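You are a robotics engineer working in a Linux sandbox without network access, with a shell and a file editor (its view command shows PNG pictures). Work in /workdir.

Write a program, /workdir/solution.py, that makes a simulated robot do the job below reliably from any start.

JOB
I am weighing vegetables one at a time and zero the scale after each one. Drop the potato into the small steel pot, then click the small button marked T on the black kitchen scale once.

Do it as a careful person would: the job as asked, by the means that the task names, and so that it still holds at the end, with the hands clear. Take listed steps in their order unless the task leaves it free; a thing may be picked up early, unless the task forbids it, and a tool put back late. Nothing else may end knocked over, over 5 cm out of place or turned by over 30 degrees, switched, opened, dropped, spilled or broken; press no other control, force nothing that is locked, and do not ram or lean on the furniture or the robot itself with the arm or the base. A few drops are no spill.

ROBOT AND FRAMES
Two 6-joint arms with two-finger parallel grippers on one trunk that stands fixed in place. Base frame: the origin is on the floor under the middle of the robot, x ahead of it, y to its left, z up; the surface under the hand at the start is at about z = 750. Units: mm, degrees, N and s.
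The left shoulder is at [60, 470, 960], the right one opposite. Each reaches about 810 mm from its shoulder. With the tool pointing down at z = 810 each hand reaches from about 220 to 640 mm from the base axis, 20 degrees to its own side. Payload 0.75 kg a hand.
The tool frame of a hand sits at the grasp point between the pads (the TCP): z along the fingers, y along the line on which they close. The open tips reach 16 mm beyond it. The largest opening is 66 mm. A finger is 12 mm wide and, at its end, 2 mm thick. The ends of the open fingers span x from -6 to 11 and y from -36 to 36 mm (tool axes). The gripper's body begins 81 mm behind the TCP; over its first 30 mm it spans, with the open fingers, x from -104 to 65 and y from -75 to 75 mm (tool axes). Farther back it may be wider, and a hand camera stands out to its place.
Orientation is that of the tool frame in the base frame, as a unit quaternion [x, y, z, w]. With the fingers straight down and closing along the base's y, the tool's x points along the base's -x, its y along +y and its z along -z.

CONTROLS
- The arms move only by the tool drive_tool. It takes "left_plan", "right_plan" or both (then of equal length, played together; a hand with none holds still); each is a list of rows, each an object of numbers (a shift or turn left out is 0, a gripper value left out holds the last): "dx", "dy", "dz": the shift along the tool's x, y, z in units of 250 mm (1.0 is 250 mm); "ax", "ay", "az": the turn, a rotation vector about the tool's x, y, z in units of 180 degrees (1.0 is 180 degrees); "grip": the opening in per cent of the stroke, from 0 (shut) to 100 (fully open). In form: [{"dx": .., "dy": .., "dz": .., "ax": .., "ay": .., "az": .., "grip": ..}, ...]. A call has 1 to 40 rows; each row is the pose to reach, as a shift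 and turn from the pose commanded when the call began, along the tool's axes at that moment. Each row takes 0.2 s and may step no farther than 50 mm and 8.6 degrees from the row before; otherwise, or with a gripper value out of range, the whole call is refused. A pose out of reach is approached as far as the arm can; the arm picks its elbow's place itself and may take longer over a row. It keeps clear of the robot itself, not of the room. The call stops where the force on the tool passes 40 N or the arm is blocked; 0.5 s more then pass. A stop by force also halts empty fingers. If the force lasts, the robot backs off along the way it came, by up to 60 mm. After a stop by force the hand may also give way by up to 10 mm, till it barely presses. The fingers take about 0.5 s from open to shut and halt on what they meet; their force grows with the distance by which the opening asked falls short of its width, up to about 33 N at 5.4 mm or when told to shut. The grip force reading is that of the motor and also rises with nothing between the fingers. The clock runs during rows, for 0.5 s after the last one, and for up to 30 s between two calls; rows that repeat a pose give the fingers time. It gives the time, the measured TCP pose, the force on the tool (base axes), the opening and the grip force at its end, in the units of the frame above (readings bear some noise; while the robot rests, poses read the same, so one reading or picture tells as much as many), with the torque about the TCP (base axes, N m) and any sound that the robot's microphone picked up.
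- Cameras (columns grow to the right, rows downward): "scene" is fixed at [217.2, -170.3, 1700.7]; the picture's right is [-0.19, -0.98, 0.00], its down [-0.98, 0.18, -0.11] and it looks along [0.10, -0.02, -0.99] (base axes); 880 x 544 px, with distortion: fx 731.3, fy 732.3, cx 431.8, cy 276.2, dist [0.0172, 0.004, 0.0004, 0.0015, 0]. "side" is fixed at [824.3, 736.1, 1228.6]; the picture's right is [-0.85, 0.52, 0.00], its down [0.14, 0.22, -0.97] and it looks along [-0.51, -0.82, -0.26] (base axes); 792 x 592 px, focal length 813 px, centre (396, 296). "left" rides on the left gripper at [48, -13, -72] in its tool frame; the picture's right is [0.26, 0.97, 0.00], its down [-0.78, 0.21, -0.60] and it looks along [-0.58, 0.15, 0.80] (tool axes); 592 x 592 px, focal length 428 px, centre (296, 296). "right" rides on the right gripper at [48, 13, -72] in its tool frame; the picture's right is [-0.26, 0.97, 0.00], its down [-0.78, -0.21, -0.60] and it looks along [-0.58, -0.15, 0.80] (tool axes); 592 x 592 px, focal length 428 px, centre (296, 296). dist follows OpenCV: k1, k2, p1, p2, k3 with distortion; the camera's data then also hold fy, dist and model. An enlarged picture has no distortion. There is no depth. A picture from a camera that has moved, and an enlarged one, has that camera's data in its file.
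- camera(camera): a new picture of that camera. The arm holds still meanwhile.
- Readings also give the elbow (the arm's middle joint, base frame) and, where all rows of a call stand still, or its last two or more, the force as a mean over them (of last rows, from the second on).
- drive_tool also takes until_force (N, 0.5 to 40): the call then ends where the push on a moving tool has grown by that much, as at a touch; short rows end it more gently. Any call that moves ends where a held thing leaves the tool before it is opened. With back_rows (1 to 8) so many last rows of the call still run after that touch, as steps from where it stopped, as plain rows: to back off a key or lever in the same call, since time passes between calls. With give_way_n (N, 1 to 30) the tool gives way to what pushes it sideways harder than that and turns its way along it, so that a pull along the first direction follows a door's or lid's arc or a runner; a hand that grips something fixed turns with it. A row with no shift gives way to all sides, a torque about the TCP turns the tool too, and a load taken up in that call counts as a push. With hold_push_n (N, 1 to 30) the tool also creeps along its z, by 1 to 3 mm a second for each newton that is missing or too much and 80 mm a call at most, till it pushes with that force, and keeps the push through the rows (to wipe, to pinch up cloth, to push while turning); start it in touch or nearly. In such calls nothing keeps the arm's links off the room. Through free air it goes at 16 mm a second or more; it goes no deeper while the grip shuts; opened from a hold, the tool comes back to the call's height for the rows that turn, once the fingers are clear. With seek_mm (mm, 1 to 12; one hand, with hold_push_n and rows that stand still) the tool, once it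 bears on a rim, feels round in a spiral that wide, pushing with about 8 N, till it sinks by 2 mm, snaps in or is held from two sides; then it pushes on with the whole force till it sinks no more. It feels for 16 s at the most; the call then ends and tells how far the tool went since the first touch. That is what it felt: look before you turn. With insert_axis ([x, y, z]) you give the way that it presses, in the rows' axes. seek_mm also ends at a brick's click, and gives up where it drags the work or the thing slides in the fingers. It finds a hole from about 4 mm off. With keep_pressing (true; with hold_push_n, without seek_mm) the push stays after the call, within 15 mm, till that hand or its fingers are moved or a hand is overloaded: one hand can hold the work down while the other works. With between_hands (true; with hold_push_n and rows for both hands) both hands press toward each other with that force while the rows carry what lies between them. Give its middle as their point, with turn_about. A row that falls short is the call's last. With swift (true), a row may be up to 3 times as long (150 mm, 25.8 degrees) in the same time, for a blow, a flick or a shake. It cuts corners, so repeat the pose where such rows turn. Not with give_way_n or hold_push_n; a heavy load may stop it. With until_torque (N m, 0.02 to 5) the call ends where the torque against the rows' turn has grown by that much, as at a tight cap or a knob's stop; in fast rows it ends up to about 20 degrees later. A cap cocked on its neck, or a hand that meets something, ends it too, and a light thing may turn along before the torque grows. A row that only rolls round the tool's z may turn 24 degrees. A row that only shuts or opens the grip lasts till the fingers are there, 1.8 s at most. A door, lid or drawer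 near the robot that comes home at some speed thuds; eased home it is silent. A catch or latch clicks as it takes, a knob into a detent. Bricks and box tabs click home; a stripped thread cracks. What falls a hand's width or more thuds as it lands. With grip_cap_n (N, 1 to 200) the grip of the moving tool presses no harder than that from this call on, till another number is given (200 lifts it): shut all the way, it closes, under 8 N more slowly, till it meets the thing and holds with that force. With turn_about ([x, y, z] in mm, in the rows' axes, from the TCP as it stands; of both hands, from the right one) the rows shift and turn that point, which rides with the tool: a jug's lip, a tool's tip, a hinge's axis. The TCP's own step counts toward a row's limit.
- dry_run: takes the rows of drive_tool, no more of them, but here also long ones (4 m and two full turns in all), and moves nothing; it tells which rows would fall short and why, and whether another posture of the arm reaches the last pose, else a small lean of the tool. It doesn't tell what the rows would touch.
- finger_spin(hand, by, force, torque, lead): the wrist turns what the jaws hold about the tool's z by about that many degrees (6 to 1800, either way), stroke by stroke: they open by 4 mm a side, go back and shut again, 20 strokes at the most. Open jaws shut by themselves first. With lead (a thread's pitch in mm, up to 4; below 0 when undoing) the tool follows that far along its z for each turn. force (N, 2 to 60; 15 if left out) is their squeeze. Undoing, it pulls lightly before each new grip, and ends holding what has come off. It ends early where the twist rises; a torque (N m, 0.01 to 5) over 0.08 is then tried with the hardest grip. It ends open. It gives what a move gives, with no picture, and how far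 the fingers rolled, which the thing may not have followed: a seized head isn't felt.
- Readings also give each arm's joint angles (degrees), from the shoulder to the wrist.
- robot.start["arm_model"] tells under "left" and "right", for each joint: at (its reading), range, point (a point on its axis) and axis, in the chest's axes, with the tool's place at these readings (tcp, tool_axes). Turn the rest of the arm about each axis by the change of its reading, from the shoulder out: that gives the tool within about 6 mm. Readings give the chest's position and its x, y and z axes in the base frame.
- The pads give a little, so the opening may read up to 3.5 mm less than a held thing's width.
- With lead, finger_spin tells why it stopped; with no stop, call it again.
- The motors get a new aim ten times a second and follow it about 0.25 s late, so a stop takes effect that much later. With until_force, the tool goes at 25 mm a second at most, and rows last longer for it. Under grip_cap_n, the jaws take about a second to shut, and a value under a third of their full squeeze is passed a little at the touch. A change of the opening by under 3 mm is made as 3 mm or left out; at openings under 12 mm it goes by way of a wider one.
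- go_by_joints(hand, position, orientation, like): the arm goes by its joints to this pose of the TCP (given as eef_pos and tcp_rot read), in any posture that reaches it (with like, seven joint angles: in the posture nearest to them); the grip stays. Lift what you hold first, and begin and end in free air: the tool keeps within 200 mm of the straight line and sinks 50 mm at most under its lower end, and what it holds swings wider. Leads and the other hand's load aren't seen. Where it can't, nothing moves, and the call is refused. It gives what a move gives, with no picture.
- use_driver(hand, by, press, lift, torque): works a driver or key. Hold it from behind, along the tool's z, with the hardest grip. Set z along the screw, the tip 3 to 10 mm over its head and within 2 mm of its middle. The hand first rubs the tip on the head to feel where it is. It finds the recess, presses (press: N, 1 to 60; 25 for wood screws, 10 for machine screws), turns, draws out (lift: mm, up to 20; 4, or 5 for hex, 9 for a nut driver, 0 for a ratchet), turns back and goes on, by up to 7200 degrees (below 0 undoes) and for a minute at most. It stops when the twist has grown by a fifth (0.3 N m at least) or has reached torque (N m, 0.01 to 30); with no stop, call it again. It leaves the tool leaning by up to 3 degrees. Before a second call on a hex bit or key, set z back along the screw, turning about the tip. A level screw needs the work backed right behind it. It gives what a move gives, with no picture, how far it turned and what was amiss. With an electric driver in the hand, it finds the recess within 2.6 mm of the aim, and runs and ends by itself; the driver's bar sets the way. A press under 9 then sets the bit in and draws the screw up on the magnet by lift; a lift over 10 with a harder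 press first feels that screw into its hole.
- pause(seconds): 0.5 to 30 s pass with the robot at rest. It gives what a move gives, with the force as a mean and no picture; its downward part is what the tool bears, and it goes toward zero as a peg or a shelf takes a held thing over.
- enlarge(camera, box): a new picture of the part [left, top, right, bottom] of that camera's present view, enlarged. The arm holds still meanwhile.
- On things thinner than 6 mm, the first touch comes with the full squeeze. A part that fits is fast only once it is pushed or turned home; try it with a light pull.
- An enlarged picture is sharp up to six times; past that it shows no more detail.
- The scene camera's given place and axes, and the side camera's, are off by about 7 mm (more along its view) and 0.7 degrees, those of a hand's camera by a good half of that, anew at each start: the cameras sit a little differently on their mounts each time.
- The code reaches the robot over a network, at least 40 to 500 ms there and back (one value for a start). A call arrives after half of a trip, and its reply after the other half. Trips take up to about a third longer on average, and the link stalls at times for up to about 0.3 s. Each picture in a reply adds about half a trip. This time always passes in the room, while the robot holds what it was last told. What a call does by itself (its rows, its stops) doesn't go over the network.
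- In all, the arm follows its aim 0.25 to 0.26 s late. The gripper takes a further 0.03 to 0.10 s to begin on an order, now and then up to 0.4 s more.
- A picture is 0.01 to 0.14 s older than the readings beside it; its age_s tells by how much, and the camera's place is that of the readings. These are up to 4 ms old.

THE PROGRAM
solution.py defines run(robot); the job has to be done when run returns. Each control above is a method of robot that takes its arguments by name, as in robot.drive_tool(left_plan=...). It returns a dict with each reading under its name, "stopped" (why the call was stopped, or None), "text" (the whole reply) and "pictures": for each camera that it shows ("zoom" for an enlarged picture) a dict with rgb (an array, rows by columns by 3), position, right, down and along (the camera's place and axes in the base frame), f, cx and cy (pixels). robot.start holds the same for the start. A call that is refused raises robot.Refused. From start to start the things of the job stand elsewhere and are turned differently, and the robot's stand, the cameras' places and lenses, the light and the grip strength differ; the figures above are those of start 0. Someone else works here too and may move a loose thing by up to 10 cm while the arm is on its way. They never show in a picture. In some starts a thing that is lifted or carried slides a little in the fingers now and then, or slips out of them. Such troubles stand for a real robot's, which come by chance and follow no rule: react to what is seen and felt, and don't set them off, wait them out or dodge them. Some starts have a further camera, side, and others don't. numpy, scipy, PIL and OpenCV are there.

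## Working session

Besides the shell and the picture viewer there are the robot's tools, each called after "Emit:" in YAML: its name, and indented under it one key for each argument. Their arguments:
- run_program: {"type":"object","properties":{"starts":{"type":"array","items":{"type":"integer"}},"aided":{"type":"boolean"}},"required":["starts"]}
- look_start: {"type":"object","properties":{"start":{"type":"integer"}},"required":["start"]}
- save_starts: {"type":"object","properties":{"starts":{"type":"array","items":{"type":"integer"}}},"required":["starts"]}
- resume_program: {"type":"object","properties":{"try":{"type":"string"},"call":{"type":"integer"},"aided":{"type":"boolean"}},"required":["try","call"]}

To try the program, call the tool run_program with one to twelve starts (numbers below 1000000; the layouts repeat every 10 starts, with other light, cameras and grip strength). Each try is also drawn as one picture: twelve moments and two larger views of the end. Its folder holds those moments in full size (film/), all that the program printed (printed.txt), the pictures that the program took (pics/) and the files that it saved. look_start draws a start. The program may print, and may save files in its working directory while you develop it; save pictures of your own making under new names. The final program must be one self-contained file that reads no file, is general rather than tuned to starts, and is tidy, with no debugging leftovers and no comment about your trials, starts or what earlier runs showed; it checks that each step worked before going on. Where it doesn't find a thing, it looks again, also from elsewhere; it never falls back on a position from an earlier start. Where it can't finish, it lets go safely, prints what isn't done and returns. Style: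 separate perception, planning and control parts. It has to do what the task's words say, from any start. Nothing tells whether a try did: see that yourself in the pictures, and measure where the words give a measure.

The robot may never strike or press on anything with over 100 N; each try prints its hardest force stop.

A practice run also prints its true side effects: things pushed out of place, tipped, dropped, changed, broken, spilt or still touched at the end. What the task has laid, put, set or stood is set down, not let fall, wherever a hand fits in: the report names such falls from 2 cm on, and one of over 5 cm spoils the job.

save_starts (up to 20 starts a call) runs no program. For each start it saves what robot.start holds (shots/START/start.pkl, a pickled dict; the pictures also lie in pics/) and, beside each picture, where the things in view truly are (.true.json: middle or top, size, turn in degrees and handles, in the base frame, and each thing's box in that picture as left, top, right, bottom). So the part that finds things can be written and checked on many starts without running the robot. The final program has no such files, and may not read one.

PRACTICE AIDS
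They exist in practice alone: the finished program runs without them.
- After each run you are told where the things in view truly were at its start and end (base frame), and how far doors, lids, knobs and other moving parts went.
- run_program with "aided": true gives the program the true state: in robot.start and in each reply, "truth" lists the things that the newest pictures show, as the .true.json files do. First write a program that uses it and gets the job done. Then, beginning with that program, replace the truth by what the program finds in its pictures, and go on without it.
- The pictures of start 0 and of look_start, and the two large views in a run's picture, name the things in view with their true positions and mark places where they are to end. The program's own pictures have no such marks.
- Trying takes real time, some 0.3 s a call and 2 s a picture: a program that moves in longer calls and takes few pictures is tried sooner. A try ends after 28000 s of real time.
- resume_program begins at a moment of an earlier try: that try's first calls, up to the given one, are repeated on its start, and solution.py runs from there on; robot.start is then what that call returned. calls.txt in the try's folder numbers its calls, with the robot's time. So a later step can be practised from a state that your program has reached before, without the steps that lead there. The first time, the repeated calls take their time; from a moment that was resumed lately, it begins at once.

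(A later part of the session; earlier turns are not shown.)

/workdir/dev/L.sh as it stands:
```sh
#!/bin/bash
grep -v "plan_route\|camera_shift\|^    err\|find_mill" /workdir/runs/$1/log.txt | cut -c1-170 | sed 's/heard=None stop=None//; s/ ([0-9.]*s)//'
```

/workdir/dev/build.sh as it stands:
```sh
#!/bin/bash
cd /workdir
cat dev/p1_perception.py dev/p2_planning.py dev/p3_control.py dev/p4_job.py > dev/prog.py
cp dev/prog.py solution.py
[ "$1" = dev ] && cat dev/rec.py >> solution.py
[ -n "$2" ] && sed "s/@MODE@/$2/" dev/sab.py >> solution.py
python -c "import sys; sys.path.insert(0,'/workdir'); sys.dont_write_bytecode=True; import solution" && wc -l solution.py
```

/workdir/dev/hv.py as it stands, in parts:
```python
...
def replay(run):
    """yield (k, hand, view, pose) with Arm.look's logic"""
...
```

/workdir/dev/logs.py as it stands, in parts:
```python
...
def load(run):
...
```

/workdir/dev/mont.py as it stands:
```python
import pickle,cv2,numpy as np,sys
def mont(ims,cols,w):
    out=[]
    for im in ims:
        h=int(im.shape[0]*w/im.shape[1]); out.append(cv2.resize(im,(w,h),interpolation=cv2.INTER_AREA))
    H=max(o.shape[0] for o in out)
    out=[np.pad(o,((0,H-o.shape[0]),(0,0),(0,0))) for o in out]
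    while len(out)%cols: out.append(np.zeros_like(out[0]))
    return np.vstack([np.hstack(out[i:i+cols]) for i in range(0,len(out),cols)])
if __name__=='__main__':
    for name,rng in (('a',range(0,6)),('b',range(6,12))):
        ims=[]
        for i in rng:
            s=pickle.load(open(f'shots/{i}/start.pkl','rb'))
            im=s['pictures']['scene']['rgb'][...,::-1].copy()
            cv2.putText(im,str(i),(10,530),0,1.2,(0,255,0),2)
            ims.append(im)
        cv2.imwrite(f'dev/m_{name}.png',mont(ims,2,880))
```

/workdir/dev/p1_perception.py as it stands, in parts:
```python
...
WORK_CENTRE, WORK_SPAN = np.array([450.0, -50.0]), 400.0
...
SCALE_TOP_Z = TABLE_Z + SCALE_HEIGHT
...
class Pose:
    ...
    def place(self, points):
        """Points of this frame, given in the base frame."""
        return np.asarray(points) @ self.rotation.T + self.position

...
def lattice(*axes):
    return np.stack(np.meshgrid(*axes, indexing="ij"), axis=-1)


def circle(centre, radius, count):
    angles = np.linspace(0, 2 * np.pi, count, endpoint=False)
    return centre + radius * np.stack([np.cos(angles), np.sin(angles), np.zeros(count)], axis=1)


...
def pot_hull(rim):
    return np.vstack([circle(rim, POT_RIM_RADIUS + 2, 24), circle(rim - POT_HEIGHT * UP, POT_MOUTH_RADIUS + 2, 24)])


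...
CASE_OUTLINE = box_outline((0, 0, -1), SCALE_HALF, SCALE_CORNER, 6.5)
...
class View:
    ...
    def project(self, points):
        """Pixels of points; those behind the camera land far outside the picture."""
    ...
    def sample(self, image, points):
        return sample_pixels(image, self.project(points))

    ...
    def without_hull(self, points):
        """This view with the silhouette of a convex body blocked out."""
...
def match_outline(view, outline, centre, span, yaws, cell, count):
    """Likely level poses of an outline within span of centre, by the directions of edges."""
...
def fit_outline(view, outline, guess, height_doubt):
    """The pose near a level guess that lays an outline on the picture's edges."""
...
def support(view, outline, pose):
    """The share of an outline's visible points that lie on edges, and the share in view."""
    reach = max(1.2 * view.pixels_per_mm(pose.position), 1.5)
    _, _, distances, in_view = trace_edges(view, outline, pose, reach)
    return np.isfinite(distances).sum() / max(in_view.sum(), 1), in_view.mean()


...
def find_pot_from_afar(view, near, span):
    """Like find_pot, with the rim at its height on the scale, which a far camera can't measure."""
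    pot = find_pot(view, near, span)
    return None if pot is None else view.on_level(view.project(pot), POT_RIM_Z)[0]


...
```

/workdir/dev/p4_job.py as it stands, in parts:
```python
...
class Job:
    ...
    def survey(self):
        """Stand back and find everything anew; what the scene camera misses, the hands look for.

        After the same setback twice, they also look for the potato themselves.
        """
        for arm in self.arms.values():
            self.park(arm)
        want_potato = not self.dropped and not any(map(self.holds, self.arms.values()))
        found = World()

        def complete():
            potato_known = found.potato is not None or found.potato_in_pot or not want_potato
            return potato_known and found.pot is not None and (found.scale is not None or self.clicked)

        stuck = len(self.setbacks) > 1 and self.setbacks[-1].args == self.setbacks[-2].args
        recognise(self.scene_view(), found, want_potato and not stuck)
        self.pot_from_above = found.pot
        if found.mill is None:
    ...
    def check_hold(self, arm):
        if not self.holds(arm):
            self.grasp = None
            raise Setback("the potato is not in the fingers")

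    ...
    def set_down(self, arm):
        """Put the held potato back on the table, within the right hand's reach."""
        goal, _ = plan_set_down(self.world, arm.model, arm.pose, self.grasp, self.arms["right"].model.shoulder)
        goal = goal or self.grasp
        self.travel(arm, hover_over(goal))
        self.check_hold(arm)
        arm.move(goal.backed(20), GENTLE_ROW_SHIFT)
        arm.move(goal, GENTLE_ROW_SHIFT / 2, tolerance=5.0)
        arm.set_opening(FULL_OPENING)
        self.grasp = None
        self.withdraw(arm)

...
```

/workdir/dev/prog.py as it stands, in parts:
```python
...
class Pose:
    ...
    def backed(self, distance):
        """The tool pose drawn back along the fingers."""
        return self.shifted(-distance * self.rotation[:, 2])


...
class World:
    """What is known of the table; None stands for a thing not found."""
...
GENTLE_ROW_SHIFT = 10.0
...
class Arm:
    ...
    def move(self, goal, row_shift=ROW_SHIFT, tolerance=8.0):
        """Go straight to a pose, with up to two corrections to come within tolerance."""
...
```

```bash
cd /workdir; dev/L.sh 012_start44 | sed -n 1,200p | grep -n -A45 STAGED | cut -c1-150
```

```text
58:STAGED slip at [283.  87. 909.]
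59-  [25] t=42.5 left rows=3 pos=[283.0, 86.8, 909.1] F=[3.2, -5.0, 1.6] open=66.0 heard=thud stop=None
60-  [26] t=45.5 left rows=3 pos=[282.8, 86.5, 909.1] F=[1.8, -2.8, 1.1] open=0.0 
61-  [27] t=48.5 left rows=12 pos=[289.8, 81.9, 796.5] F=[-1.3, 0.2, 6.1] open=0.0 
62-  [28] t=50.3 left rows=6 pos=[290.2, 80.0, 776.3] F=[-4.2, 9.7, 5.8] open=0.0 
63-  [29] t=51.9 left rows=3 pos=[289.9, 79.8, 775.5] F=[-6.7, 14.8, 2.9] open=66.0 
64-  [30] t=54.9 left rows=12 pos=[280.7, 87.9, 929.8] F=[-0.7, 1.6, -9.8] open=66.0 
65-  [31] t=58.3 left rows=14 pos=[328.8, 382.5, 1049.4] F=[1.6, -1.7, -8.7] open=66.0 
66-  [32] camera {'camera': 'scene'}
67-    find_pot: [445.7 -69.2 848.3]
68-    find_scale_case: [428.6 -68.7 767.7] yaw -1.3
69-    shows_potato_in_pot: False
70-    find_potato: [242.5  48.9 771.9] yaw -58.7
71-    plan_grasp: [240.3  50.4 775.8] yaw 150 lean 20 roll 5 cost 7.9
72-    plan_grasp: [241.2  50.4 776. ] yaw 139 lean 30 roll 5 cost 6.4
73-    plan_grasp: [241.2  50.4 776. ] yaw 139 lean 30 roll 5 cost 6.4
74-  [33] t=67.6 right rows=26 pos=[322.9, 1.6, 927.0] F=[-16.9, -22.2, -3.9] open=66.0 
75-  [34] camera {'camera': 'right'}
76-    find_potato: [238.   59.2 771.4] yaw -60.5
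77-    find_pot: None
78-  [35] camera {'camera': 'scene'}
79-    find_pot: None
80-    plan_grasp: [237.2  60.4 776.1] yaw 137 lean 35 roll 6 cost 6.5
81-  [36] t=72.0 right rows=12 pos=[274.3, 39.9, 836.6] F=[4.0, 5.4, 5.3] open=66.0 
82-  [37] camera {'camera': 'right'}
83-    find_potato: [231.2  59.7 771.8] yaw 122.4
84-    find_pot: None
85-  [38] camera {'camera': 'scene'}
86-    find_pot: None
87-    plan_grasp: [233.6  55.8 776.5] yaw 137 lean 35 roll 6 cost 10.5
88-  [39] t=74.8 right rows=6 pos=[250.4, 46.2, 805.4] F=[4.8, 3.9, 5.7] open=66.0 
89-  [40] camera {'camera': 'right'}
90-    find_potato: [229.1  60.1 773.8] yaw -55.0
91-    find_pot: None
92-  [41] camera {'camera': 'scene'}
93-    find_pot: [446.9 -69.5 848. ]
94-    plan_grasp: [231.5  56.2 778.5] yaw 137 lean 35 roll 6 cost 12.1
95-  [42] t=77.8 right rows=5 pos=[231.3, 55.9, 778.0] F=[0.5, 0.1, 3.7] open=66.0 
96-  [43] camera {'camera': 'right'}
97-    find_potato: [234.5  53.3 780.2] yaw -51.8
98-    plan_grasp: [233.7  54.6 780.7] yaw 137 lean 35 roll 6 cost 8.1
99-  [44] t=80.5 right rows=3 pos=[231.1, 55.8, 777.1] F=[0.9, -1.3, 5.6] open=49.8 
100-  [45] t=83.9 right rows=14 pos=[325.2, 1.7, 928.2] F=[-4.9, -4.1, -9.2] open=49.8 
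101-    plan_release: [435.  -62.2 828. ] yaw 137 lean 0 roll 0 cost 2.6
102-  [46] t=86.8 right rows=9 pos=[434.8, -62.5, 931.4] F=[-2.0, -1.6, -8.6] open=49.8 
103-  [47] camera {'camera': 'right'}
```

View /workdir/runs/012_start44/film.png

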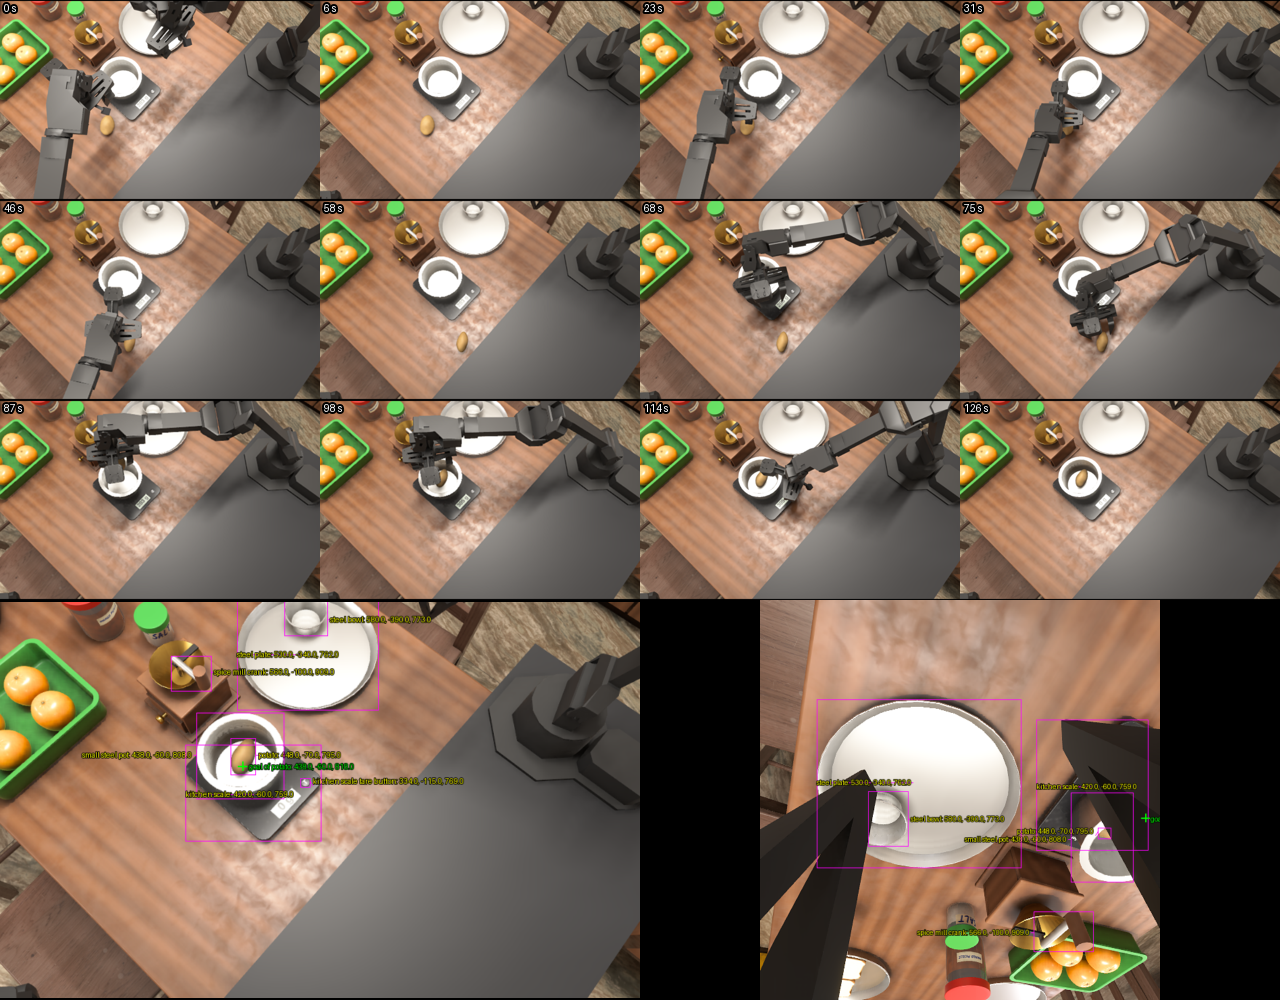

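```bash
cd /workdir; python - <<'E'
import re
p='dev/p4_job.py'; s=open(p).read()
s=s.replace("""        want_potato = not self.dropped and not any(map(self.holds, self.arms.values()))
        found = World()
""","""        if not any(map(self.holds, self.arms.values())):
            self.grasp = None
        want_potato = not self.dropped and self.grasp is None
        found = World()
""")
s=s.replace("""        arm.move(goal.backed(20), GENTLE_ROW_SHIFT)
        arm.move(goal, GENTLE_ROW_SHIFT / 2, tolerance=5.0)
""","""        arm.move(goal.backed(50), GENTLE_ROW_SHIFT)
        self.check_hold(arm)
        arm.move(goal, GENTLE_ROW_SHIFT / 2, tolerance=5.0)
""")
open(p,'w').write(s)
E
dev/build.sh dev potato
```

```text
1547 solution.py
```

Emit:
run_program:
  starts: [45,47,48,49]

```text
start 45: the program ran to its end; ended at 137 s after 78 calls; force stops 0; side effects: none; picture: runs/013_start45/film.png
truly, at the start (base frame, mm): potato middle [568.0, -3.0, 772.0], turned 173.0 degrees; small steel pot middle [488.0, -160.0, 808.0], turned -90.0 degrees; kitchen scale tare button middle [384.0, -215.0, 769.0], slid to -0.0 (shut 0.0, open 2.0); spice mill crank middle [616.0, -200.0, 909.0], turned to 0.0 degrees (shut 0.0, open 360.0); kitchen scale middle [470.0, -160.0, 759.0], turned -90.0 degrees
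truly, at the end (base frame, mm): potato middle [491.0, -161.0, 794.0], turned 88.0 degrees; small steel pot middle [488.0, -160.0, 808.0], turned -90.0 degrees; kitchen scale tare button middle [384.0, -215.0, 769.0], slid to -0.0 (shut 0.0, open 2.0); spice mill crank middle [616.0, -200.0, 909.0], turned to 0.0 degrees (shut 0.0, open 360.0); steel plate middle [580.0, -440.0, 762.0], turned 102.0 degrees; kitchen scale middle [470.0, -160.0, 759.0], turned -90.0 degrees; steel bowl middle [630.0, -490.0, 773.0], turned 157.0 degrees
truly, parts that move: kitchen scale tare button slides from 0 (shut) to 2 (open) mm: -0 at the start, -0 to -0 on the way, -0 at the end; spice mill crank turns from 0 (shut) to 360 (open) degrees: 0 at the start, 0 to 0 on the way, 0 at the end; spice mill drawer slides from 0 (shut) to 70 (open) mm: 0 at the start, 0 to 0 on the way, 0 at the end
STAGED potato pick_up [57. 13.  0.]
Looking again: the potato is off its expected place.
Done: the potato is in the pot and the T button was clicked once.

start 47: the program ran to its end; ended at 127 s after 76 calls; force stops 0; side effects: none; picture: runs/013_start47/film.png
truly, at the start (base frame, mm): potato middle [488.0, 56.0, 772.0], turned 8.0 degrees; small steel pot middle [438.0, -110.0, 808.0], turned -90.0 degrees; kitchen scale tare button middle [334.0, -165.0, 769.0], slid to -0.0 (shut 0.0, open 2.0); spice mill crank middle [566.0, -150.0, 909.0], turned to 0.0 degrees (shut 0.0, open 360.0); kitchen scale middle [420.0, -110.0, 759.0], turned -90.0 degrees; spice mill drawer middle [630.0, -128.0, 774.0], slid to 0.0 (shut 0.0, open 70.0); box spice mill middle [630.0, -150.0, 816.0], turned 180.0 degrees
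truly, at the end (base frame, mm): potato middle [445.0, -113.0, 794.0], turned 115.0 degrees; small steel pot middle [438.0, -110.0, 808.0], turned -90.0 degrees; kitchen scale tare button middle [334.0, -165.0, 769.0], slid to -0.0 (shut 0.0, open 2.0); steel plate middle [530.0, -390.0, 762.0], turned 102.0 degrees; spice mill crank middle [566.0, -150.0, 909.0], turned to 0.0 degrees (shut 0.0, open 360.0); steel bowl middle [580.0, -440.0, 773.0], turned 157.0 degrees; kitchen scale middle [420.0, -110.0, 759.0], turned -90.0 degrees
truly, parts that move: kitchen scale tare button slides from 0 (shut) to 2 (open) mm: -0 at the start, -0 to -0 on the way, -0 at the end; spice mill crank turns from 0 (shut) to 360 (open) degrees: 0 at the start, 0 to 0 on the way, 0 at the end; spice mill drawer slides from 0 (shut) to 70 (open) mm: 0 at the start, 0 to 0 on the way, 0 at the end
STAGED potato pick_up [94.  5.  0.]
Looking again: the potato is not under the hand.
Done: the potato is in the pot and the T button was clicked once.

start 48: the program ran to its end; ended at 117 s after 51 calls; force stops 0; side effects: none; picture: runs/013_start48/film.png
truly, at the start (base frame, mm): potato middle [433.0, -23.0, 772.0], turned 12.0 degrees; small steel pot middle [438.0, -160.0, 808.0], turned -90.0 degrees; kitchen scale tare button middle [334.0, -215.0, 769.0], slid to -0.0 (shut 0.0, open 2.0); spice mill crank middle [566.0, -200.0, 909.0], turned to 0.0 degrees (shut 0.0, open 360.0); kitchen scale middle [420.0, -160.0, 759.0], turned -90.0 degrees; box spice mill middle [630.0, -200.0, 816.0], turned 180.0 degrees; steel plate middle [530.0, -440.0, 762.0], turned 102.0 degrees
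truly, at the end (base frame, mm): potato middle [442.0, -172.0, 795.0], turned 19.0 degrees; small steel pot middle [438.0, -160.0, 808.0], turned -90.0 degrees; kitchen scale tare button middle [334.0, -215.0, 769.0], slid to -0.0 (shut 0.0, open 2.0); spice mill crank middle [566.0, -200.0, 909.0], turned to 0.0 degrees (shut 0.0, open 360.0); steel plate middle [530.0, -440.0, 762.0], turned 102.0 degrees; kitchen scale middle [420.0, -160.0, 759.0], turned -90.0 degrees; steel bowl middle [580.0, -490.0, 773.0], turned 157.0 degrees; box spice mill middle [630.0, -200.0, 816.0], turned 180.0 degrees
truly, parts that move: kitchen scale tare button slides from 0 (shut) to 2 (open) mm: -0 at the start, -0 to -0 on the way, -0 at the end; spice mill crank turns from 0 (shut) to 360 (open) degrees: 0 at the start, 0 to 0 on the way, 0 at the end; spice mill drawer slides from 0 (shut) to 70 (open) mm: 0 at the start, 0 to 0 on the way, 0 at the end
STAGED potato pick_up [-14.  74.   0.]
Looking again: the potato is off its expected place.
Done: the potato is in the pot and the T button was clicked once.

start 49: the program ran to its end; ended at 78 s after 48 calls; force stops 0; side effects: none; picture: runs/013_start49/film.png
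truly, at the start (base frame, mm): potato middle [298.0, 37.0, 772.0], turned -68.0 degrees; small steel pot middle [438.0, -110.0, 808.0], turned -90.0 degrees; kitchen scale tare button middle [334.0, -165.0, 769.0], slid to -0.0 (shut 0.0, open 2.0); kitchen scale middle [420.0, -110.0, 759.0], turned -90.0 degrees; spice mill crank middle [566.0, -150.0, 909.0], turned to 0.0 degrees (shut 0.0, open 360.0); box spice mill middle [630.0, -150.0, 816.0], turned 180.0 degrees; spice mill drawer middle [630.0, -128.0, 774.0], slid to 0.0 (shut 0.0, open 70.0)
truly, at the end (base frame, mm): potato middle [437.0, -113.0, 794.0], turned -83.0 degrees; small steel pot middle [438.0, -110.0, 808.0], turned -90.0 degrees; kitchen scale tare button middle [334.0, -165.0, 769.0], slid to -0.0 (shut 0.0, open 2.0); spice mill crank middle [566.0, -150.0, 909.0], turned to 0.0 degrees (shut 0.0, open 360.0); steel plate middle [530.0, -390.0, 762.0], turned 102.0 degrees; steel bowl middle [580.0, -440.0, 773.0], turned 157.0 degrees; kitchen scale middle [420.0, -110.0, 759.0], turned -90.0 degrees
truly, parts that move: kitchen scale tare button slides from 0 (shut) to 2 (open) mm: -0 at the start, -0 to -0 on the way, -0 at the end; spice mill crank turns from 0 (shut) to 360 (open) degrees: 0 at the start, 0 to 0 on the way, 0 at the end; spice mill drawer slides from 0 (shut) to 70 (open) mm: 0 at the start, 0 to 0 on the way, 0 at the end
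STAGED potato pick_up [96. 12.  0.]
Looking again: the potato is off its expected place.
Done: the potato is in the pot and the T button was clicked once.
```

```bash
cd /workdir; dev/build.sh dev pot
```

```text
1547 solution.py
```

Emit:
run_program:
  starts: [34,36,38,50,51]

```text
start 34: the program ran to its end; ended at 111 s after 67 calls; force stops 0; side effects: none; picture: runs/014_start34/film.png
truly, at the start (base frame, mm): potato middle [369.0, 92.0, 772.0], turned -73.0 degrees; small steel pot middle [438.0, -60.0, 808.0], turned -90.0 degrees; kitchen scale tare button middle [334.0, -115.0, 769.0], slid to -0.0 (shut 0.0, open 2.0); spice mill crank middle [566.0, -100.0, 909.0], turned to 0.0 degrees (shut 0.0, open 360.0); kitchen scale middle [420.0, -60.0, 759.0], turned -90.0 degrees; box spice mill middle [630.0, -100.0, 816.0], turned 180.0 degrees; steel plate middle [530.0, -340.0, 762.0], turned 102.0 degrees; spice mill drawer middle [630.0, -78.0, 774.0], slid to 0.0 (shut 0.0, open 70.0)
truly, at the end (base frame, mm): potato middle [459.0, -60.0, 795.0], turned -81.0 degrees; small steel pot middle [438.0, -60.0, 808.0], turned -90.0 degrees; kitchen scale tare button middle [334.0, -115.0, 769.0], slid to -0.0 (shut 0.0, open 2.0); steel plate middle [530.0, -340.0, 762.0], turned 102.0 degrees; steel bowl middle [580.0, -390.0, 773.0], turned 157.0 degrees; spice mill crank middle [566.0, -100.0, 909.0], turned to 0.0 degrees (shut 0.0, open 360.0); kitchen scale middle [420.0, -60.0, 759.0], turned -90.0 degrees
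truly, parts that move: kitchen scale tare button slides from 0 (shut) to 2 (open) mm: -0 at the start, -0 to -0 on the way, -0 at the end; spice mill crank turns from 0 (shut) to 360 (open) degrees: 0 at the start, 0 to 0 on the way, 0 at the end; spice mill drawer slides from 0 (shut) to 70 (open) mm: 0 at the start, 0 to 0 on the way, 0 at the end
Looking again: the potato is off its expected place.
STAGED pot drop_in_pot [-28.  49.   0.]
Looking again: the pot has been moved.
Done: the potato is in the pot and the T button was clicked once.

start 36: the program ran to its end; ended at 97 s after 56 calls; force stops 0; side effects: none; picture: runs/014_start36/film.png
truly, at the start (base frame, mm): potato middle [341.0, 42.0, 772.0], turned -93.0 degrees; small steel pot middle [438.0, -110.0, 808.0], turned -90.0 degrees; kitchen scale tare button middle [334.0, -165.0, 769.0], slid to -0.0 (shut 0.0, open 2.0); spice mill crank middle [566.0, -150.0, 909.0], turned to 0.0 degrees (shut 0.0, open 360.0); kitchen scale middle [420.0, -110.0, 759.0], turned -90.0 degrees; box spice mill middle [630.0, -150.0, 816.0], turned 180.0 degrees; spice mill drawer middle [630.0, -128.0, 774.0], slid to 0.0 (shut 0.0, open 70.0)
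truly, at the end (base frame, mm): potato middle [462.0, -114.0, 795.0], turned -106.0 degrees; small steel pot middle [438.0, -110.0, 808.0], turned -90.0 degrees; kitchen scale tare button middle [334.0, -165.0, 769.0], slid to -0.0 (shut 0.0, open 2.0); steel plate middle [530.0, -390.0, 762.0], turned 102.0 degrees; spice mill crank middle [566.0, -150.0, 909.0], turned to 0.0 degrees (shut 0.0, open 360.0); steel bowl middle [580.0, -440.0, 773.0], turned 157.0 degrees; kitchen scale middle [420.0, -110.0, 759.0], turned -90.0 degrees
truly, parts that move: kitchen scale tare button slides from 0 (shut) to 2 (open) mm: -0 at the start, -0 to -0 on the way, -0 at the end; spice mill crank turns from 0 (shut) to 360 (open) degrees: 0 at the start, 0 to 0 on the way, 0 at the end; spice mill drawer slides from 0 (shut) to 70 (open) mm: 0 at the start, 0 to 0 on the way, 0 at the end
STAGED pot drop_in_pot [-53.  14.   0.]
Looking again: the pot has been moved.
Done: the potato is in the pot and the T button was clicked once.

start 38: the program ran to its end; ended at 118 s after 60 calls; force stops 0; side effects: none; picture: runs/014_start38/film.png
truly, at the start (base frame, mm): potato middle [433.0, -23.0, 772.0], turned 12.0 degrees; small steel pot middle [438.0, -160.0, 808.0], turned -90.0 degrees; kitchen scale tare button middle [334.0, -215.0, 769.0], slid to -0.0 (shut 0.0, open 2.0); spice mill crank middle [566.0, -200.0, 909.0], turned to 0.0 degrees (shut 0.0, open 360.0); kitchen scale middle [420.0, -160.0, 759.0], turned -90.0 degrees; box spice mill middle [630.0, -200.0, 816.0], turned 180.0 degrees; steel plate middle [530.0, -440.0, 762.0], turned 102.0 degrees; spice mill drawer middle [630.0, -178.0, 774.0], slid to 0.0 (shut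 0.0, open 70.0); steel bowl middle [580.0, -490.0, 773.0], turned 157.0 degrees
truly, at the end (base frame, mm): potato middle [427.0, -179.0, 795.0], turned 13.0 degrees; small steel pot middle [438.0, -160.0, 808.0], turned -90.0 degrees; kitchen scale tare button middle [334.0, -215.0, 769.0], slid to -0.0 (shut 0.0, open 2.0); spice mill crank middle [566.0, -200.0, 909.0], turned to 0.0 degrees (shut 0.0, open 360.0); steel plate middle [530.0, -440.0, 762.0], turned 102.0 degrees; kitchen scale middle [420.0, -160.0, 759.0], turned -90.0 degrees; steel bowl middle [580.0, -490.0, 773.0], turned 157.0 degrees; box spice mill middle [630.0, -200.0, 816.0], turned 180.0 degrees
truly, parts that move: kitchen scale tare button slides from 0 (shut) to 2 (open) mm: -0 at the start, -0 to -0 on the way, -0 at the end; spice mill crank turns from 0 (shut) to 360 (open) degrees: 0 at the start, 0 to 0 on the way, 0 at the end; spice mill drawer slides from 0 (shut) to 70 (open) mm: 0 at the start, 0 to 0 on the way, 0 at the end
STAGED pot click_button [ 11. -64.   0.]
Looking again: the pot has been moved.
Done: the potato is in the pot and the T button was clicked once.

start 50: the program ran to its end; ended at 106 s after 53 calls; force stops 0; side effects: none; picture: runs/014_start50/film.png
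truly, at the start (base frame, mm): potato middle [404.0, -23.0, 772.0], turned -170.0 degrees; small steel pot middle [438.0, -160.0, 808.0], turned -90.0 degrees; kitchen scale tare button middle [334.0, -215.0, 769.0], slid to -0.0 (shut 0.0, open 2.0); kitchen scale middle [420.0, -160.0, 759.0], turned -90.0 degrees; spice mill crank middle [566.0, -200.0, 909.0], turned to 0.0 degrees (shut 0.0, open 360.0)
truly, at the end (base frame, mm): potato middle [437.0, -156.0, 794.0], turned -158.0 degrees; small steel pot middle [438.0, -160.0, 808.0], turned -90.0 degrees; kitchen scale tare button middle [334.0, -215.0, 769.0], slid to -0.0 (shut 0.0, open 2.0); spice mill crank middle [566.0, -200.0, 909.0], turned to 0.0 degrees (shut 0.0, open 360.0); steel plate middle [530.0, -440.0, 762.0], turned 102.0 degrees; kitchen scale middle [420.0, -160.0, 759.0], turned -90.0 degrees; steel bowl middle [580.0, -490.0, 773.0], turned 157.0 degrees; box spice mill middle [630.0, -200.0, 816.0], turned 180.0 degrees
truly, parts that move: kitchen scale tare button slides from 0 (shut) to 2 (open) mm: -0 at the start, -0 to -0 on the way, -0 at the end; spice mill crank turns from 0 (shut) to 360 (open) degrees: 0 at the start, 0 to 0 on the way, 0 at the end; spice mill drawer slides from 0 (shut) to 70 (open) mm: 0 at the start, 0 to 0 on the way, 0 at the end
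Looking again: the potato is off its expected place.
STAGED pot drop_in_pot [ 45. -31.   0.]
Looking again: the pot is not under the hand.
Done: the potato is in the pot and the T button was clicked once.

start 51: the program ran to its end; ended at 656 s after 275 calls; force stops 0; side effects: none; picture: runs/014_start51/film.png
truly, at the start (base frame, mm): potato middle [278.0, 43.0, 772.0], turned 5.0 degrees; small steel pot middle [388.0, -110.0, 808.0], turned -90.0 degrees; kitchen scale tare button middle [284.0, -165.0, 769.0], slid to -0.0 (shut 0.0, open 2.0); spice mill crank middle [516.0, -150.0, 909.0], turned to 0.0 degrees (shut 0.0, open 360.0); kitchen scale middle [370.0, -110.0, 759.0], turned -90.0 degrees; box spice mill middle [580.0, -150.0, 816.0], turned 180.0 degrees; spice mill drawer middle [580.0, -128.0, 774.0], slid to 0.0 (shut 0.0, open 70.0); steel plate middle [480.0, -390.0, 762.0], turned 102.0 degrees
truly, at the end (base frame, mm): potato middle [385.0, -107.0, 794.0], turned 19.0 degrees; small steel pot middle [388.0, -110.0, 808.0], turned -90.0 degrees; kitchen scale tare button middle [284.0, -165.0, 769.0], slid to -0.0 (shut 0.0, open 2.0); spice mill crank middle [516.0, -150.0, 909.0], turned to 0.0 degrees (shut 0.0, open 360.0); steel plate middle [480.0, -390.0, 762.0], turned 102.0 degrees; steel bowl middle [530.0, -440.0, 773.0], turned 157.0 degrees; kitchen scale middle [370.0, -110.0, 759.0], turned -90.0 degrees; box spice mill middle [580.0, -150.0, 816.0], turned 180.0 degrees; spice mill drawer middle [580.0, -128.0, 774.0], slid to 0.0 (shut 0.0, open 70.0)
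truly, parts that move: kitchen scale tare button slides from 0 (shut) to 2 (open) mm: -0 at the start, -0 to -0 on the way, -0 at the end; spice mill crank turns from 0 (shut) to 360 (open) degrees: 0 at the start, 0 to 0 on the way, 0 at the end; spice mill drawer slides from 0 (shut) to 70 (open) mm: 0 at the start, 0 to 0 on the way, 0 at the end
Looking again: the potato is off its expected place.
STAGED pot drop_in_pot [-25.  53.   0.]
Looking again: the pot has been moved.
Looking again: the potato, the pot or the scale is nowhere to be seen.
Looking again: the potato, the pot or the scale is nowhere to be seen.
Looking again: the potato, the pot or the scale is nowhere to be seen.
Looking again: the potato, the pot or the scale is nowhere to be seen.
Looking again: the potato, the pot or the scale is nowhere to be seen.
Looking again: the potato, the pot or the scale is nowhere to be seen.
Looking again: the potato, the pot or the scale is nowhere to be seen.
Looking again: the potato, the pot or the scale is nowhere to be seen.
Looking again: the potato, the pot or the scale is nowhere to be seen.
Looking again: the potato, the pot or the scale is nowhere to be seen.
Looking again: the potato, the pot or the scale is nowhere to be seen.
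Looking again: the potato, the pot or the scale is nowhere to be seen.
Not done: the potato is in the pot, but the T button is not clicked.
```

```bash
cd /workdir; dev/L.sh 014_start51 | grep -n -A75 "has been moved" | cut -c1-130; cat dev/show.py; cat dev/hv.py
```

```text
78:Looking again: the pot has been moved.
79-  [35] t=56.1 right rows=11 pos=[329.2, -379.6, 1048.9] F=[0.9, 1.8, -9.1] open=66.0 
80-  [36] camera {'camera': 'scene'}
81-    find_pot: [ 378.7 -101.3  848.5]
82-    find_scale_case: None
83-  [37] t=59.6 right rows=10 pos=[379.9, -168.2, 1059.9] F=[-13.0, -14.0, -9.4] open=66.0 
84-  [38] camera {'camera': 'right'}
85-    find_pot: [ 377.8 -111.3  849.2]
86-    find_scale_case: None
87-  [39] t=63.2 right rows=10 pos=[328.8, -380.4, 1050.2] F=[13.0, 6.3, 5.8] open=66.0 
88-  [40] t=66.1 right rows=12 pos=[280.8, -130.3, 1064.9] F=[-7.8, -15.1, -8.7] open=66.0 
89-  [41] camera {'camera': 'right'}
90-    find_pot: [ 376.  -123.8  842.6]
91-    find_scale_case: None
92-  [42] t=70.1 right rows=12 pos=[329.4, -382.6, 1050.2] F=[13.3, 4.7, 6.3] open=66.0 
93-  [43] t=73.1 left rows=12 pos=[301.7, 119.7, 1046.0] F=[-9.8, 15.7, -9.4] open=66.0 
94-  [44] camera {'camera': 'left'}
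95-    find_pot: None
96-    find_scale_case: None
97-  [45] t=77.1 left rows=12 pos=[326.5, 380.5, 1050.3] F=[14.0, -4.7, 5.3] open=66.0 
98-  [46] camera {'camera': 'right'}
99-    find_pot: None
100-    find_scale_case: None
101-  [47] t=81.8 right rows=16 pos=[450.0, -297.6, 1029.3] F=[-16.1, -7.7, -6.4] open=66.0 
102-  [48] camera {'camera': 'right'}
103-    find_pot: [ 393.9 -103.2  855.2]
104-    find_scale_case: None
105-  [49] t=86.5 right rows=16 pos=[330.1, -380.5, 1050.3] F=[13.1, 5.4, 3.6] open=66.0 
106-  [50] t=90.7 left rows=18 pos=[480.5, 218.9, 1025.6] F=[-21.6, 13.3, -10.0] open=66.0 
107-  [51] camera {'camera': 'left'}
108-    find_pot: [ 399.8 -105.1  833.3]
109-    find_scale_case: None
110-  [52] t=95.9 left rows=18 pos=[329.5, 380.3, 1050.4] F=[13.3, -5.4, 4.9] open=66.0 
111-  [53] t=100.5 right rows=20 pos=[301.3, -198.9, 1067.0] F=[-8.6, -10.8, -9.0] open=66.0 
112-  [54] camera {'camera': 'right'}
113-    find_pot: [ 379.7 -116.4  846. ]
114-    find_scale_case: None
115-  [55] t=106.1 right rows=20 pos=[326.9, -381.0, 1051.3] F=[11.6, 5.7, 6.3] open=66.0 
116-Looking again: the potato, the pot or the scale is nowhere to be seen.
117-  [56] camera {'camera': 'scene'}
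118-    find_pot: [ 378.5 -101.4  848.7]
119-    find_scale_case: None
120-  [57] t=109.6 right rows=10 pos=[382.0, -169.9, 1057.5] F=[-12.9, -13.9, -9.9] open=66.0 
121-  [58] camera {'camera': 'right'}
122-    find_pot: [ 378.3 -111.3  849.6]
123-    find_scale_case: None
124-  [59] t=113.1 right rows=10 pos=[328.9, -380.4, 1051.1] F=[12.1, 4.9, 5.5] open=66.0 
125-  [60] t=116.1 right rows=12 pos=[279.6, -128.9, 1067.4] F=[-9.2, -14.5, -9.2] open=66.0 
126-  [61] camera {'camera': 'right'}
127-    find_pot: [ 375.8 -124.3  842.4]
128-    find_scale_case: None
129-  [62] t=120.1 right rows=12 pos=[330.6, -381.7, 1049.3] F=[12.9, 5.7, 5.8] open=66.0 
130-  [63] t=123.1 left rows=12 pos=[299.8, 120.3, 1044.7] F=[-8.9, 15.6, -8.4] open=66.0 
131-  [64] camera {'camera': 'left'}
132-    find_pot: None
133-    find_scale_case: None
134-  [65] t=127.0 left rows=12 pos=[328.9, 379.6, 1051.1] F=[12.6, -5.5, 4.2] open=66.0 
135-  [66] camera {'camera': 'right'}
136-    find_pot: None
137-    find_scale_case: None
138-  [67] t=131.6 right rows=16 pos=[452.4, -299.5, 1025.8] F=[-15.9, -7.2, -6.7] open=66.0 
139-  [68] camera {'camera': 'right'}
140-    find_pot: [ 394.5 -103.5  855.1]
141-    find_scale_case: None
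142-  [69] t=136.4 right rows=16 pos=[327.6, -380.9, 1051.2] F=[12.9, 5.3, 3.3] open=66.0 
143-  [70] t=140.6 left rows=18 pos=[480.7, 221.4, 1023.0] F=[-21.5, 13.3, -9.4] open=66.0 
144-  [71] camera {'camera': 'left'}
145-    find_pot: [ 399.7 -105.3  832.9]
146-    find_scale_case: None
147-  [72] t=145.7 left rows=18 pos=[327.5, 378.2, 1053.2] F=[13.4, -5.2, 4.2] open=66.0 
148-  [73] t=150.3 right rows=20 pos=[301.6, -199.3, 1068.4] F=[-6.5, -8.5, -4.9] open=66.0 
149-  [74] camera {'camera': 'right'}
150-    find_pot: [ 379.7 -116.   846.8]
151-    find_scale_case: None
152-  [75] t=155.8 right rows=20 pos=[330.0, -380.8, 1050.6] F=[9.5, 3.2, 2.9] open=66.0 
153-Looking again: the potato, the pot or the scale is nowhere to be seen.
import sys, pickle, numpy as np, cv2
sys.path.insert(0,'/workdir/dev'); sys.dont_write_bytecode=True
from mont import mont
ims=[]
for a in sys.argv[1:]:
    if a.startswith('runs'): log=pickle.load(open(a+'/rec.pkl','rb')); continue
    im=np.ascontiguousarray(list(log[int(a)][2]['pictures'].values())[0]['rgb']).copy()
    cv2.putText(im,a,(10,40),0,1.2,(0,255,0),2); ims.append(im)
cv2.imwrite('/workdir/dev/v.png',mont(ims,min(len(ims),3),440)[...,::-1])
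import sys, pickle, numpy as np, cv2
sys.path.insert(0,'/workdir/dev'); sys.dont_write_bytecode=True
from prog import *
import prog
from mont import mont
np.set_printoptions(precision=1,suppress=True,linewidth=200)
def replay(run):
    """yield (k, hand, view, pose) with Arm.look's logic"""
    log=pickle.load(open(f'/workdir/{run}/rec.pkl','rb'))
    class R:
        start=log[0][2]
        def camera(s,camera): return s.rep
    r=R(); arms={h:Arm(r,h) for h in ('left','right')}
    for k,(n,kw,rep) in enumerate(log):
        if n=='drive_tool': arms['left' if 'left_plan' in kw else 'right'].readings=rep
        if n=='camera':
            r.rep=rep; h=kw['camera']
            if h in arms: yield k,h,arms[h].look(),arms[h]
            else:
                v=View(rep['pictures'][h])
                for a in arms.values():
                    for hull in a.hulls(): v=v.without_hull(hull)
                yield k,h,v,arms
```

View /workdir/runs/014_start51/film.png

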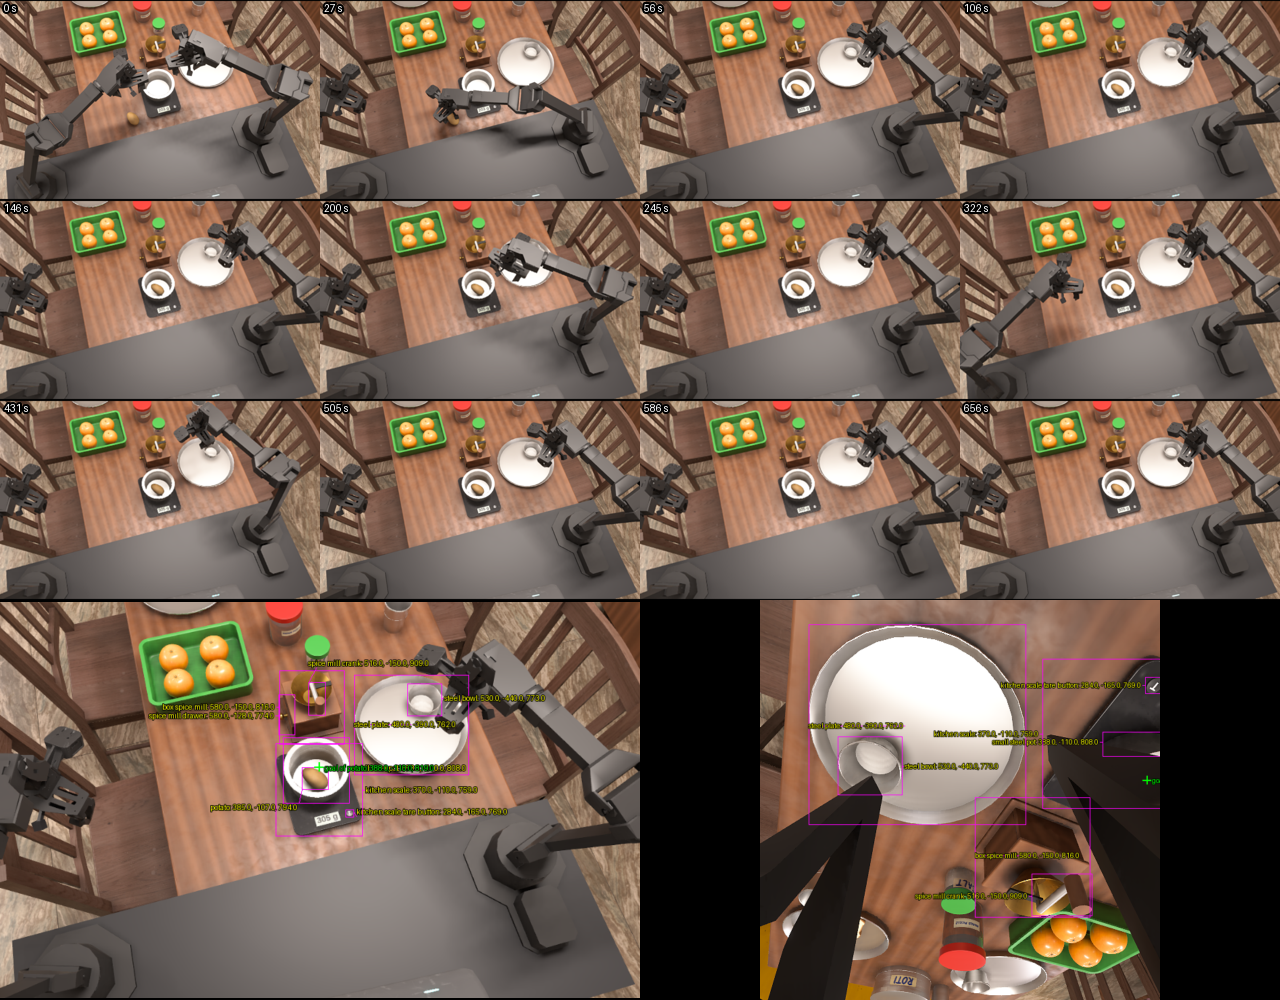

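```bash
cd /workdir; sed -n 335,362p dev/p1_perception.py; cat > dev/ev_case.py <<'E'
import sys; sys.path.insert(0,'/workdir/dev'); sys.dont_write_bytecode=True
from hv import *
run=sys.argv[1]; ks=[int(k) for k in sys.argv[2].split(',')]
ims=[]
log=pickle.load(open(f'/workdir/{run}/rec.pkl','rb'))
for k,h,v,_ in replay(run):
    if k>max(ks): break
    if k not in ks: continue
    pot=find_pot_from_afar(v,WORK_CENTRE,WORK_SPAN)
    if pot is not None: v=v.without_hull(pot_hull(pot))
    im=np.ascontiguousarray(log[k][2]['pictures'][h]['rgb']).copy()
    im[v.clear==0]//=2
    top = lattice(np.linspace(-100, 100, 15), np.linspace(-75, 75, 12), [0.0]).reshape(-1, 3)
    around = CASE_OUTLINE[:, :3] + 14 * CASE_OUTLINE[:, 3:6]
    print(k,h,pot)
    for n,guess in enumerate(match_outline(v, CASE_OUTLINE, np.r_[WORK_CENTRE, SCALE_TOP_Z], WORK_SPAN, np.arange(0, 180, 4.0), 2.5, 8)):
        pose = fit_outline(v, CASE_OUTLINE, guess, 2.0)
        share, seen = support(v, CASE_OUTLINE, pose)
        inside = v.sample(v.redness, pose.place(top)); outside = v.sample(v.redness, pose.place(around))
        print('   ',pose.position,round(pose.yaw),'share %.2f seen %.2f greyshare %.2f diff %.2f'%(share,seen,np.mean(np.abs(inside - 0.02) < 0.09),np.median(outside - np.median(inside))))
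        if n<3:
            for p in v.project(pose.place(CASE_OUTLINE[:,:3])): cv2.circle(im,(int(p[0]),int(p[1])),1,[(0,255,0),(255,0,0),(0,0,255)][n],-1)
    ims.append(im)
cv2.imwrite('/workdir/dev/v.png',mont(ims,min(len(ims),3),520)[...,::-1])
E
python dev/ev_case.py runs/014_start51 3,36,38,41,48,54; dev/L.sh 014_start51 | head -8
```

```text
    dx, dy = np.gradient(np.atleast_3d(cv2.GaussianBlur(image, (0, 0), 1.0)), axis=(0, 1))
    energy = (dx * dx + dy * dy).sum(axis=2, keepdims=True) + 0.025 ** 2
    if signed:
        field = np.dstack([dx, dy]) / np.sqrt(energy)
    else:
        field = np.dstack([(dx * dx - dy * dy).sum(axis=2), 2 * (dx * dy).sum(axis=2)]) / energy
    field = (field * seen[..., None]).astype(np.float32)

    scores = []
    for yaw in yaws:
        rotation = turn(yaw * UP)
        cells = np.round(outline[:, :3] @ rotation.T / cell)[:, :2].astype(int) + half
        nx, ny, _ = (outline[:, 3:6] @ rotation.T).T
        expected = np.c_[nx, ny] * outline[:, 6:] if signed else np.c_[nx * nx - ny * ny, 2 * nx * ny]
        stamp = np.zeros((2 * half + 1, 2 * half + 1, 3), np.float32)
        np.add.at(stamp, tuple(cells.T), np.c_[expected, np.ones(len(nx))])
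        agreement = cv2.matchTemplate(field, stamp[..., :2].copy(), cv2.TM_CCORR)
        visible = cv2.matchTemplate(seen, stamp[..., 2].copy(), cv2.TM_CCORR)
        scores.append(agreement / (visible + 0.25 * len(outline)))
    scores = np.array(scores)

    poses, blank = [], int(9 / cell)
    for _ in range(count):
        k, i, j = np.unravel_index(scores.argmax(), scores.shape)
        if scores[k, i, j] < 0.15:
            break
        poses.append(Pose(centre + cell * np.array([i - reach, j - reach, 0.0]), turn(yaws[k] * UP)))
        alike = np.abs((np.asarray(yaws) - yaws[k] + 180) % 360 - 180) < 20
3 scene [ 378.9 -101.4  848. ]
    [ 356.4 -101.7  767.4] -1 share 1.00 seen 0.66 greyshare 0.81 diff 0.18
    [ 362.3 -101.8  767.5] -1 share 1.00 seen 0.65 greyshare 0.83 diff 0.19
    [800.8 187.3 768.2] 0 share 0.73 seen 1.00 greyshare 0.07 diff 0.77
    [801.1 190.  768.3] 178 share 0.67 seen 1.00 greyshare 0.02 diff 0.74
    [800.8 175.3 768. ] 0 share 0.80 seen 1.00 greyshare 0.02 diff 0.80
    [799.8  63.9 767.8] 0 share 0.77 seen 1.00 greyshare 0.04 diff 0.82
    [ 356.4 -101.6  767.5] 179 share 1.00 seen 0.65 greyshare 0.81 diff 0.19
    [801.  175.4 768. ] 180 share 0.81 seen 1.00 greyshare 0.02 diff 0.80
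36 scene [ 378.9 -101.4  848. ]
    [ 356.7 -101.7  767.4] -1 share 1.00 seen 0.66 greyshare 0.67 diff 0.17
    [ 362.4 -101.8  767.5] -1 share 1.00 seen 0.65 greyshare 0.66 diff 0.19
    [800.7 187.4 768.3] 0 share 0.76 seen 1.00 greyshare 0.06 diff 0.76
    [801.  191.9 768.2] 180 share 0.67 seen 1.00 greyshare 0.02 diff 0.75
    [800.9 175.3 768.1] 0 share 0.81 seen 1.00 greyshare 0.02 diff 0.80
    [799.7  63.8 767.8] 0 share 0.78 seen 1.00 greyshare 0.03 diff 0.83
    [ 356.5 -101.7  767.5] 179 share 1.00 seen 0.65 greyshare 0.67 diff 0.18
    [800.9 175.3 768.1] 180 share 0.81 seen 1.00 greyshare 0.02 diff 0.80
38 right [ 378.  -111.1  848. ]
    [804.5  35.8 768. ] 175 share 0.97 seen 0.35 greyshare 0.02 diff 0.08
    [804.3  35.7 768. ] -5 share 1.00 seen 0.34 greyshare 0.01 diff 0.07
    [ 431.8 -173.7  767.8] -4 share 0.76 seen 0.56 greyshare 0.23 diff -0.14
    [791.9  36.9 768. ] 175 share 1.00 seen 0.32 greyshare 0.02 diff 0.05
    [831.7  58.3 768. ] 85 share 0.97 seen 0.30 greyshare 0.01 diff 0.07
    [792.1  36.9 768. ] -5 share 1.00 seen 0.31 greyshare 0.01 diff 0.05
    [819.4  59.5 768. ] 85 share 1.00 seen 0.29 greyshare 0.01 diff 0.05
    [823.5  33.7 768. ] 175 share 0.81 seen 0.38 greyshare 0.00 diff 0.06
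41 right [ 373.2 -124.2  848. ]
    [ 355.1 -121.9  766.4] 176 share 0.91 seen 0.45 greyshare 0.46 diff 0.17
    [797.5  54.3 768.7] 85 share 0.88 seen 1.00 greyshare 0.28 diff -0.30
    [ 355.1 -121.9  766.6] -4 share 0.93 seen 0.47 greyshare 0.46 diff 0.17
    [ 350.8 -121.5  766.1] 176 share 0.95 seen 0.45 greyshare 0.47 diff 0.17
    [792.6  55.8 768.3] 82 share 0.76 seen 1.00 greyshare 0.28 diff -0.41
    [813.1  53.3 768.6] 85 share 0.74 seen 1.00 greyshare 0.30 diff 0.12
    [801.9  18.3 767.8] 175 share 0.73 seen 1.00 greyshare 0.21 diff 0.21
    [801.  101.7 768.4] 82 share 0.82 seen 1.00 greyshare 0.28 diff -0.09
48 right [392.4 -96.  848. ]
    [371.7 -97.1 768. ] 175 share 1.00 seen 0.39 greyshare 0.07 diff 0.09
    [397.8 -76.6 768. ] 86 share 0.69 seen 0.46 greyshare 0.04 diff 0.19
    [371.7 -97.1 768. ] -5 share 1.00 seen 0.38 greyshare 0.07 diff 0.09
    [ 371.1 -103.2  768. ] 175 share 1.00 seen 0.39 greyshare 0.06 diff 0.13
    [441.1 -78.1 768.2] 84 share 0.78 seen 0.59 greyshare 0.04 diff 0.19
    [371.6 -96.2 768. ] 176 share 0.97 seen 0.39 greyshare 0.05 diff 0.11
    [397.1 -90.9 768. ] 86 share 0.68 seen 0.45 greyshare 0.06 diff 0.19
    [398.6 -74.3 768. ] 85 share 0.87 seen 0.46 greyshare 0.06 diff 0.13
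54 right [ 379.1 -116.6  848. ]
    [ 230.8 -357.5  767.3] 85 share 0.57 seen 0.89 greyshare 0.01 diff -0.07
    [ 229.5 -370.8  767.3] 87 share 0.58 seen 0.86 greyshare 0.02 diff -0.08
    [  61.9 -333.7  768. ] 87 share 0.91 seen 0.33 greyshare 0.61 diff 0.01
    [  62.7 -320.8  768. ] 87 share 0.91 seen 0.33 greyshare 0.62 diff 0.01
    [  63.4 -308.3  768. ] 86 share 0.94 seen 0.33 greyshare 0.61 diff 0.00
    [  63.9 -299.9  768. ] 86 share 0.87 seen 0.32 greyshare 0.53 diff 0.00
    [ 228.1 -391.8  767.2] 86 share 0.59 seen 0.83 greyshare 0.01 diff -0.09
    [  64.7 -287.5  768. ] 86 share 0.80 seen 0.31 greyshare 0.53 diff 0.00
  [1] t=3.8 left rows=16 pos=[329.0, 382.7, 1051.0] F=[12.6, -5.0, 6.8] open=66.0 
  [2] t=6.4 right rows=10 pos=[328.1, -381.6, 1050.4] F=[12.6, 5.4, 5.4] open=66.0 
  [3] camera {'camera': 'scene'}
    find_pot: [ 378.6 -101.3  848.7]
    find_scale_case: [ 356.4 -101.7  767.4] yaw -0.7
    shows_potato_in_pot: False
    find_potato: [268.3  52.5 772. ] yaw 23.9
    plan_grasp: [271.9  54.1 773.6] yaw 24 lean 5 roll 2 cost 1.2
```

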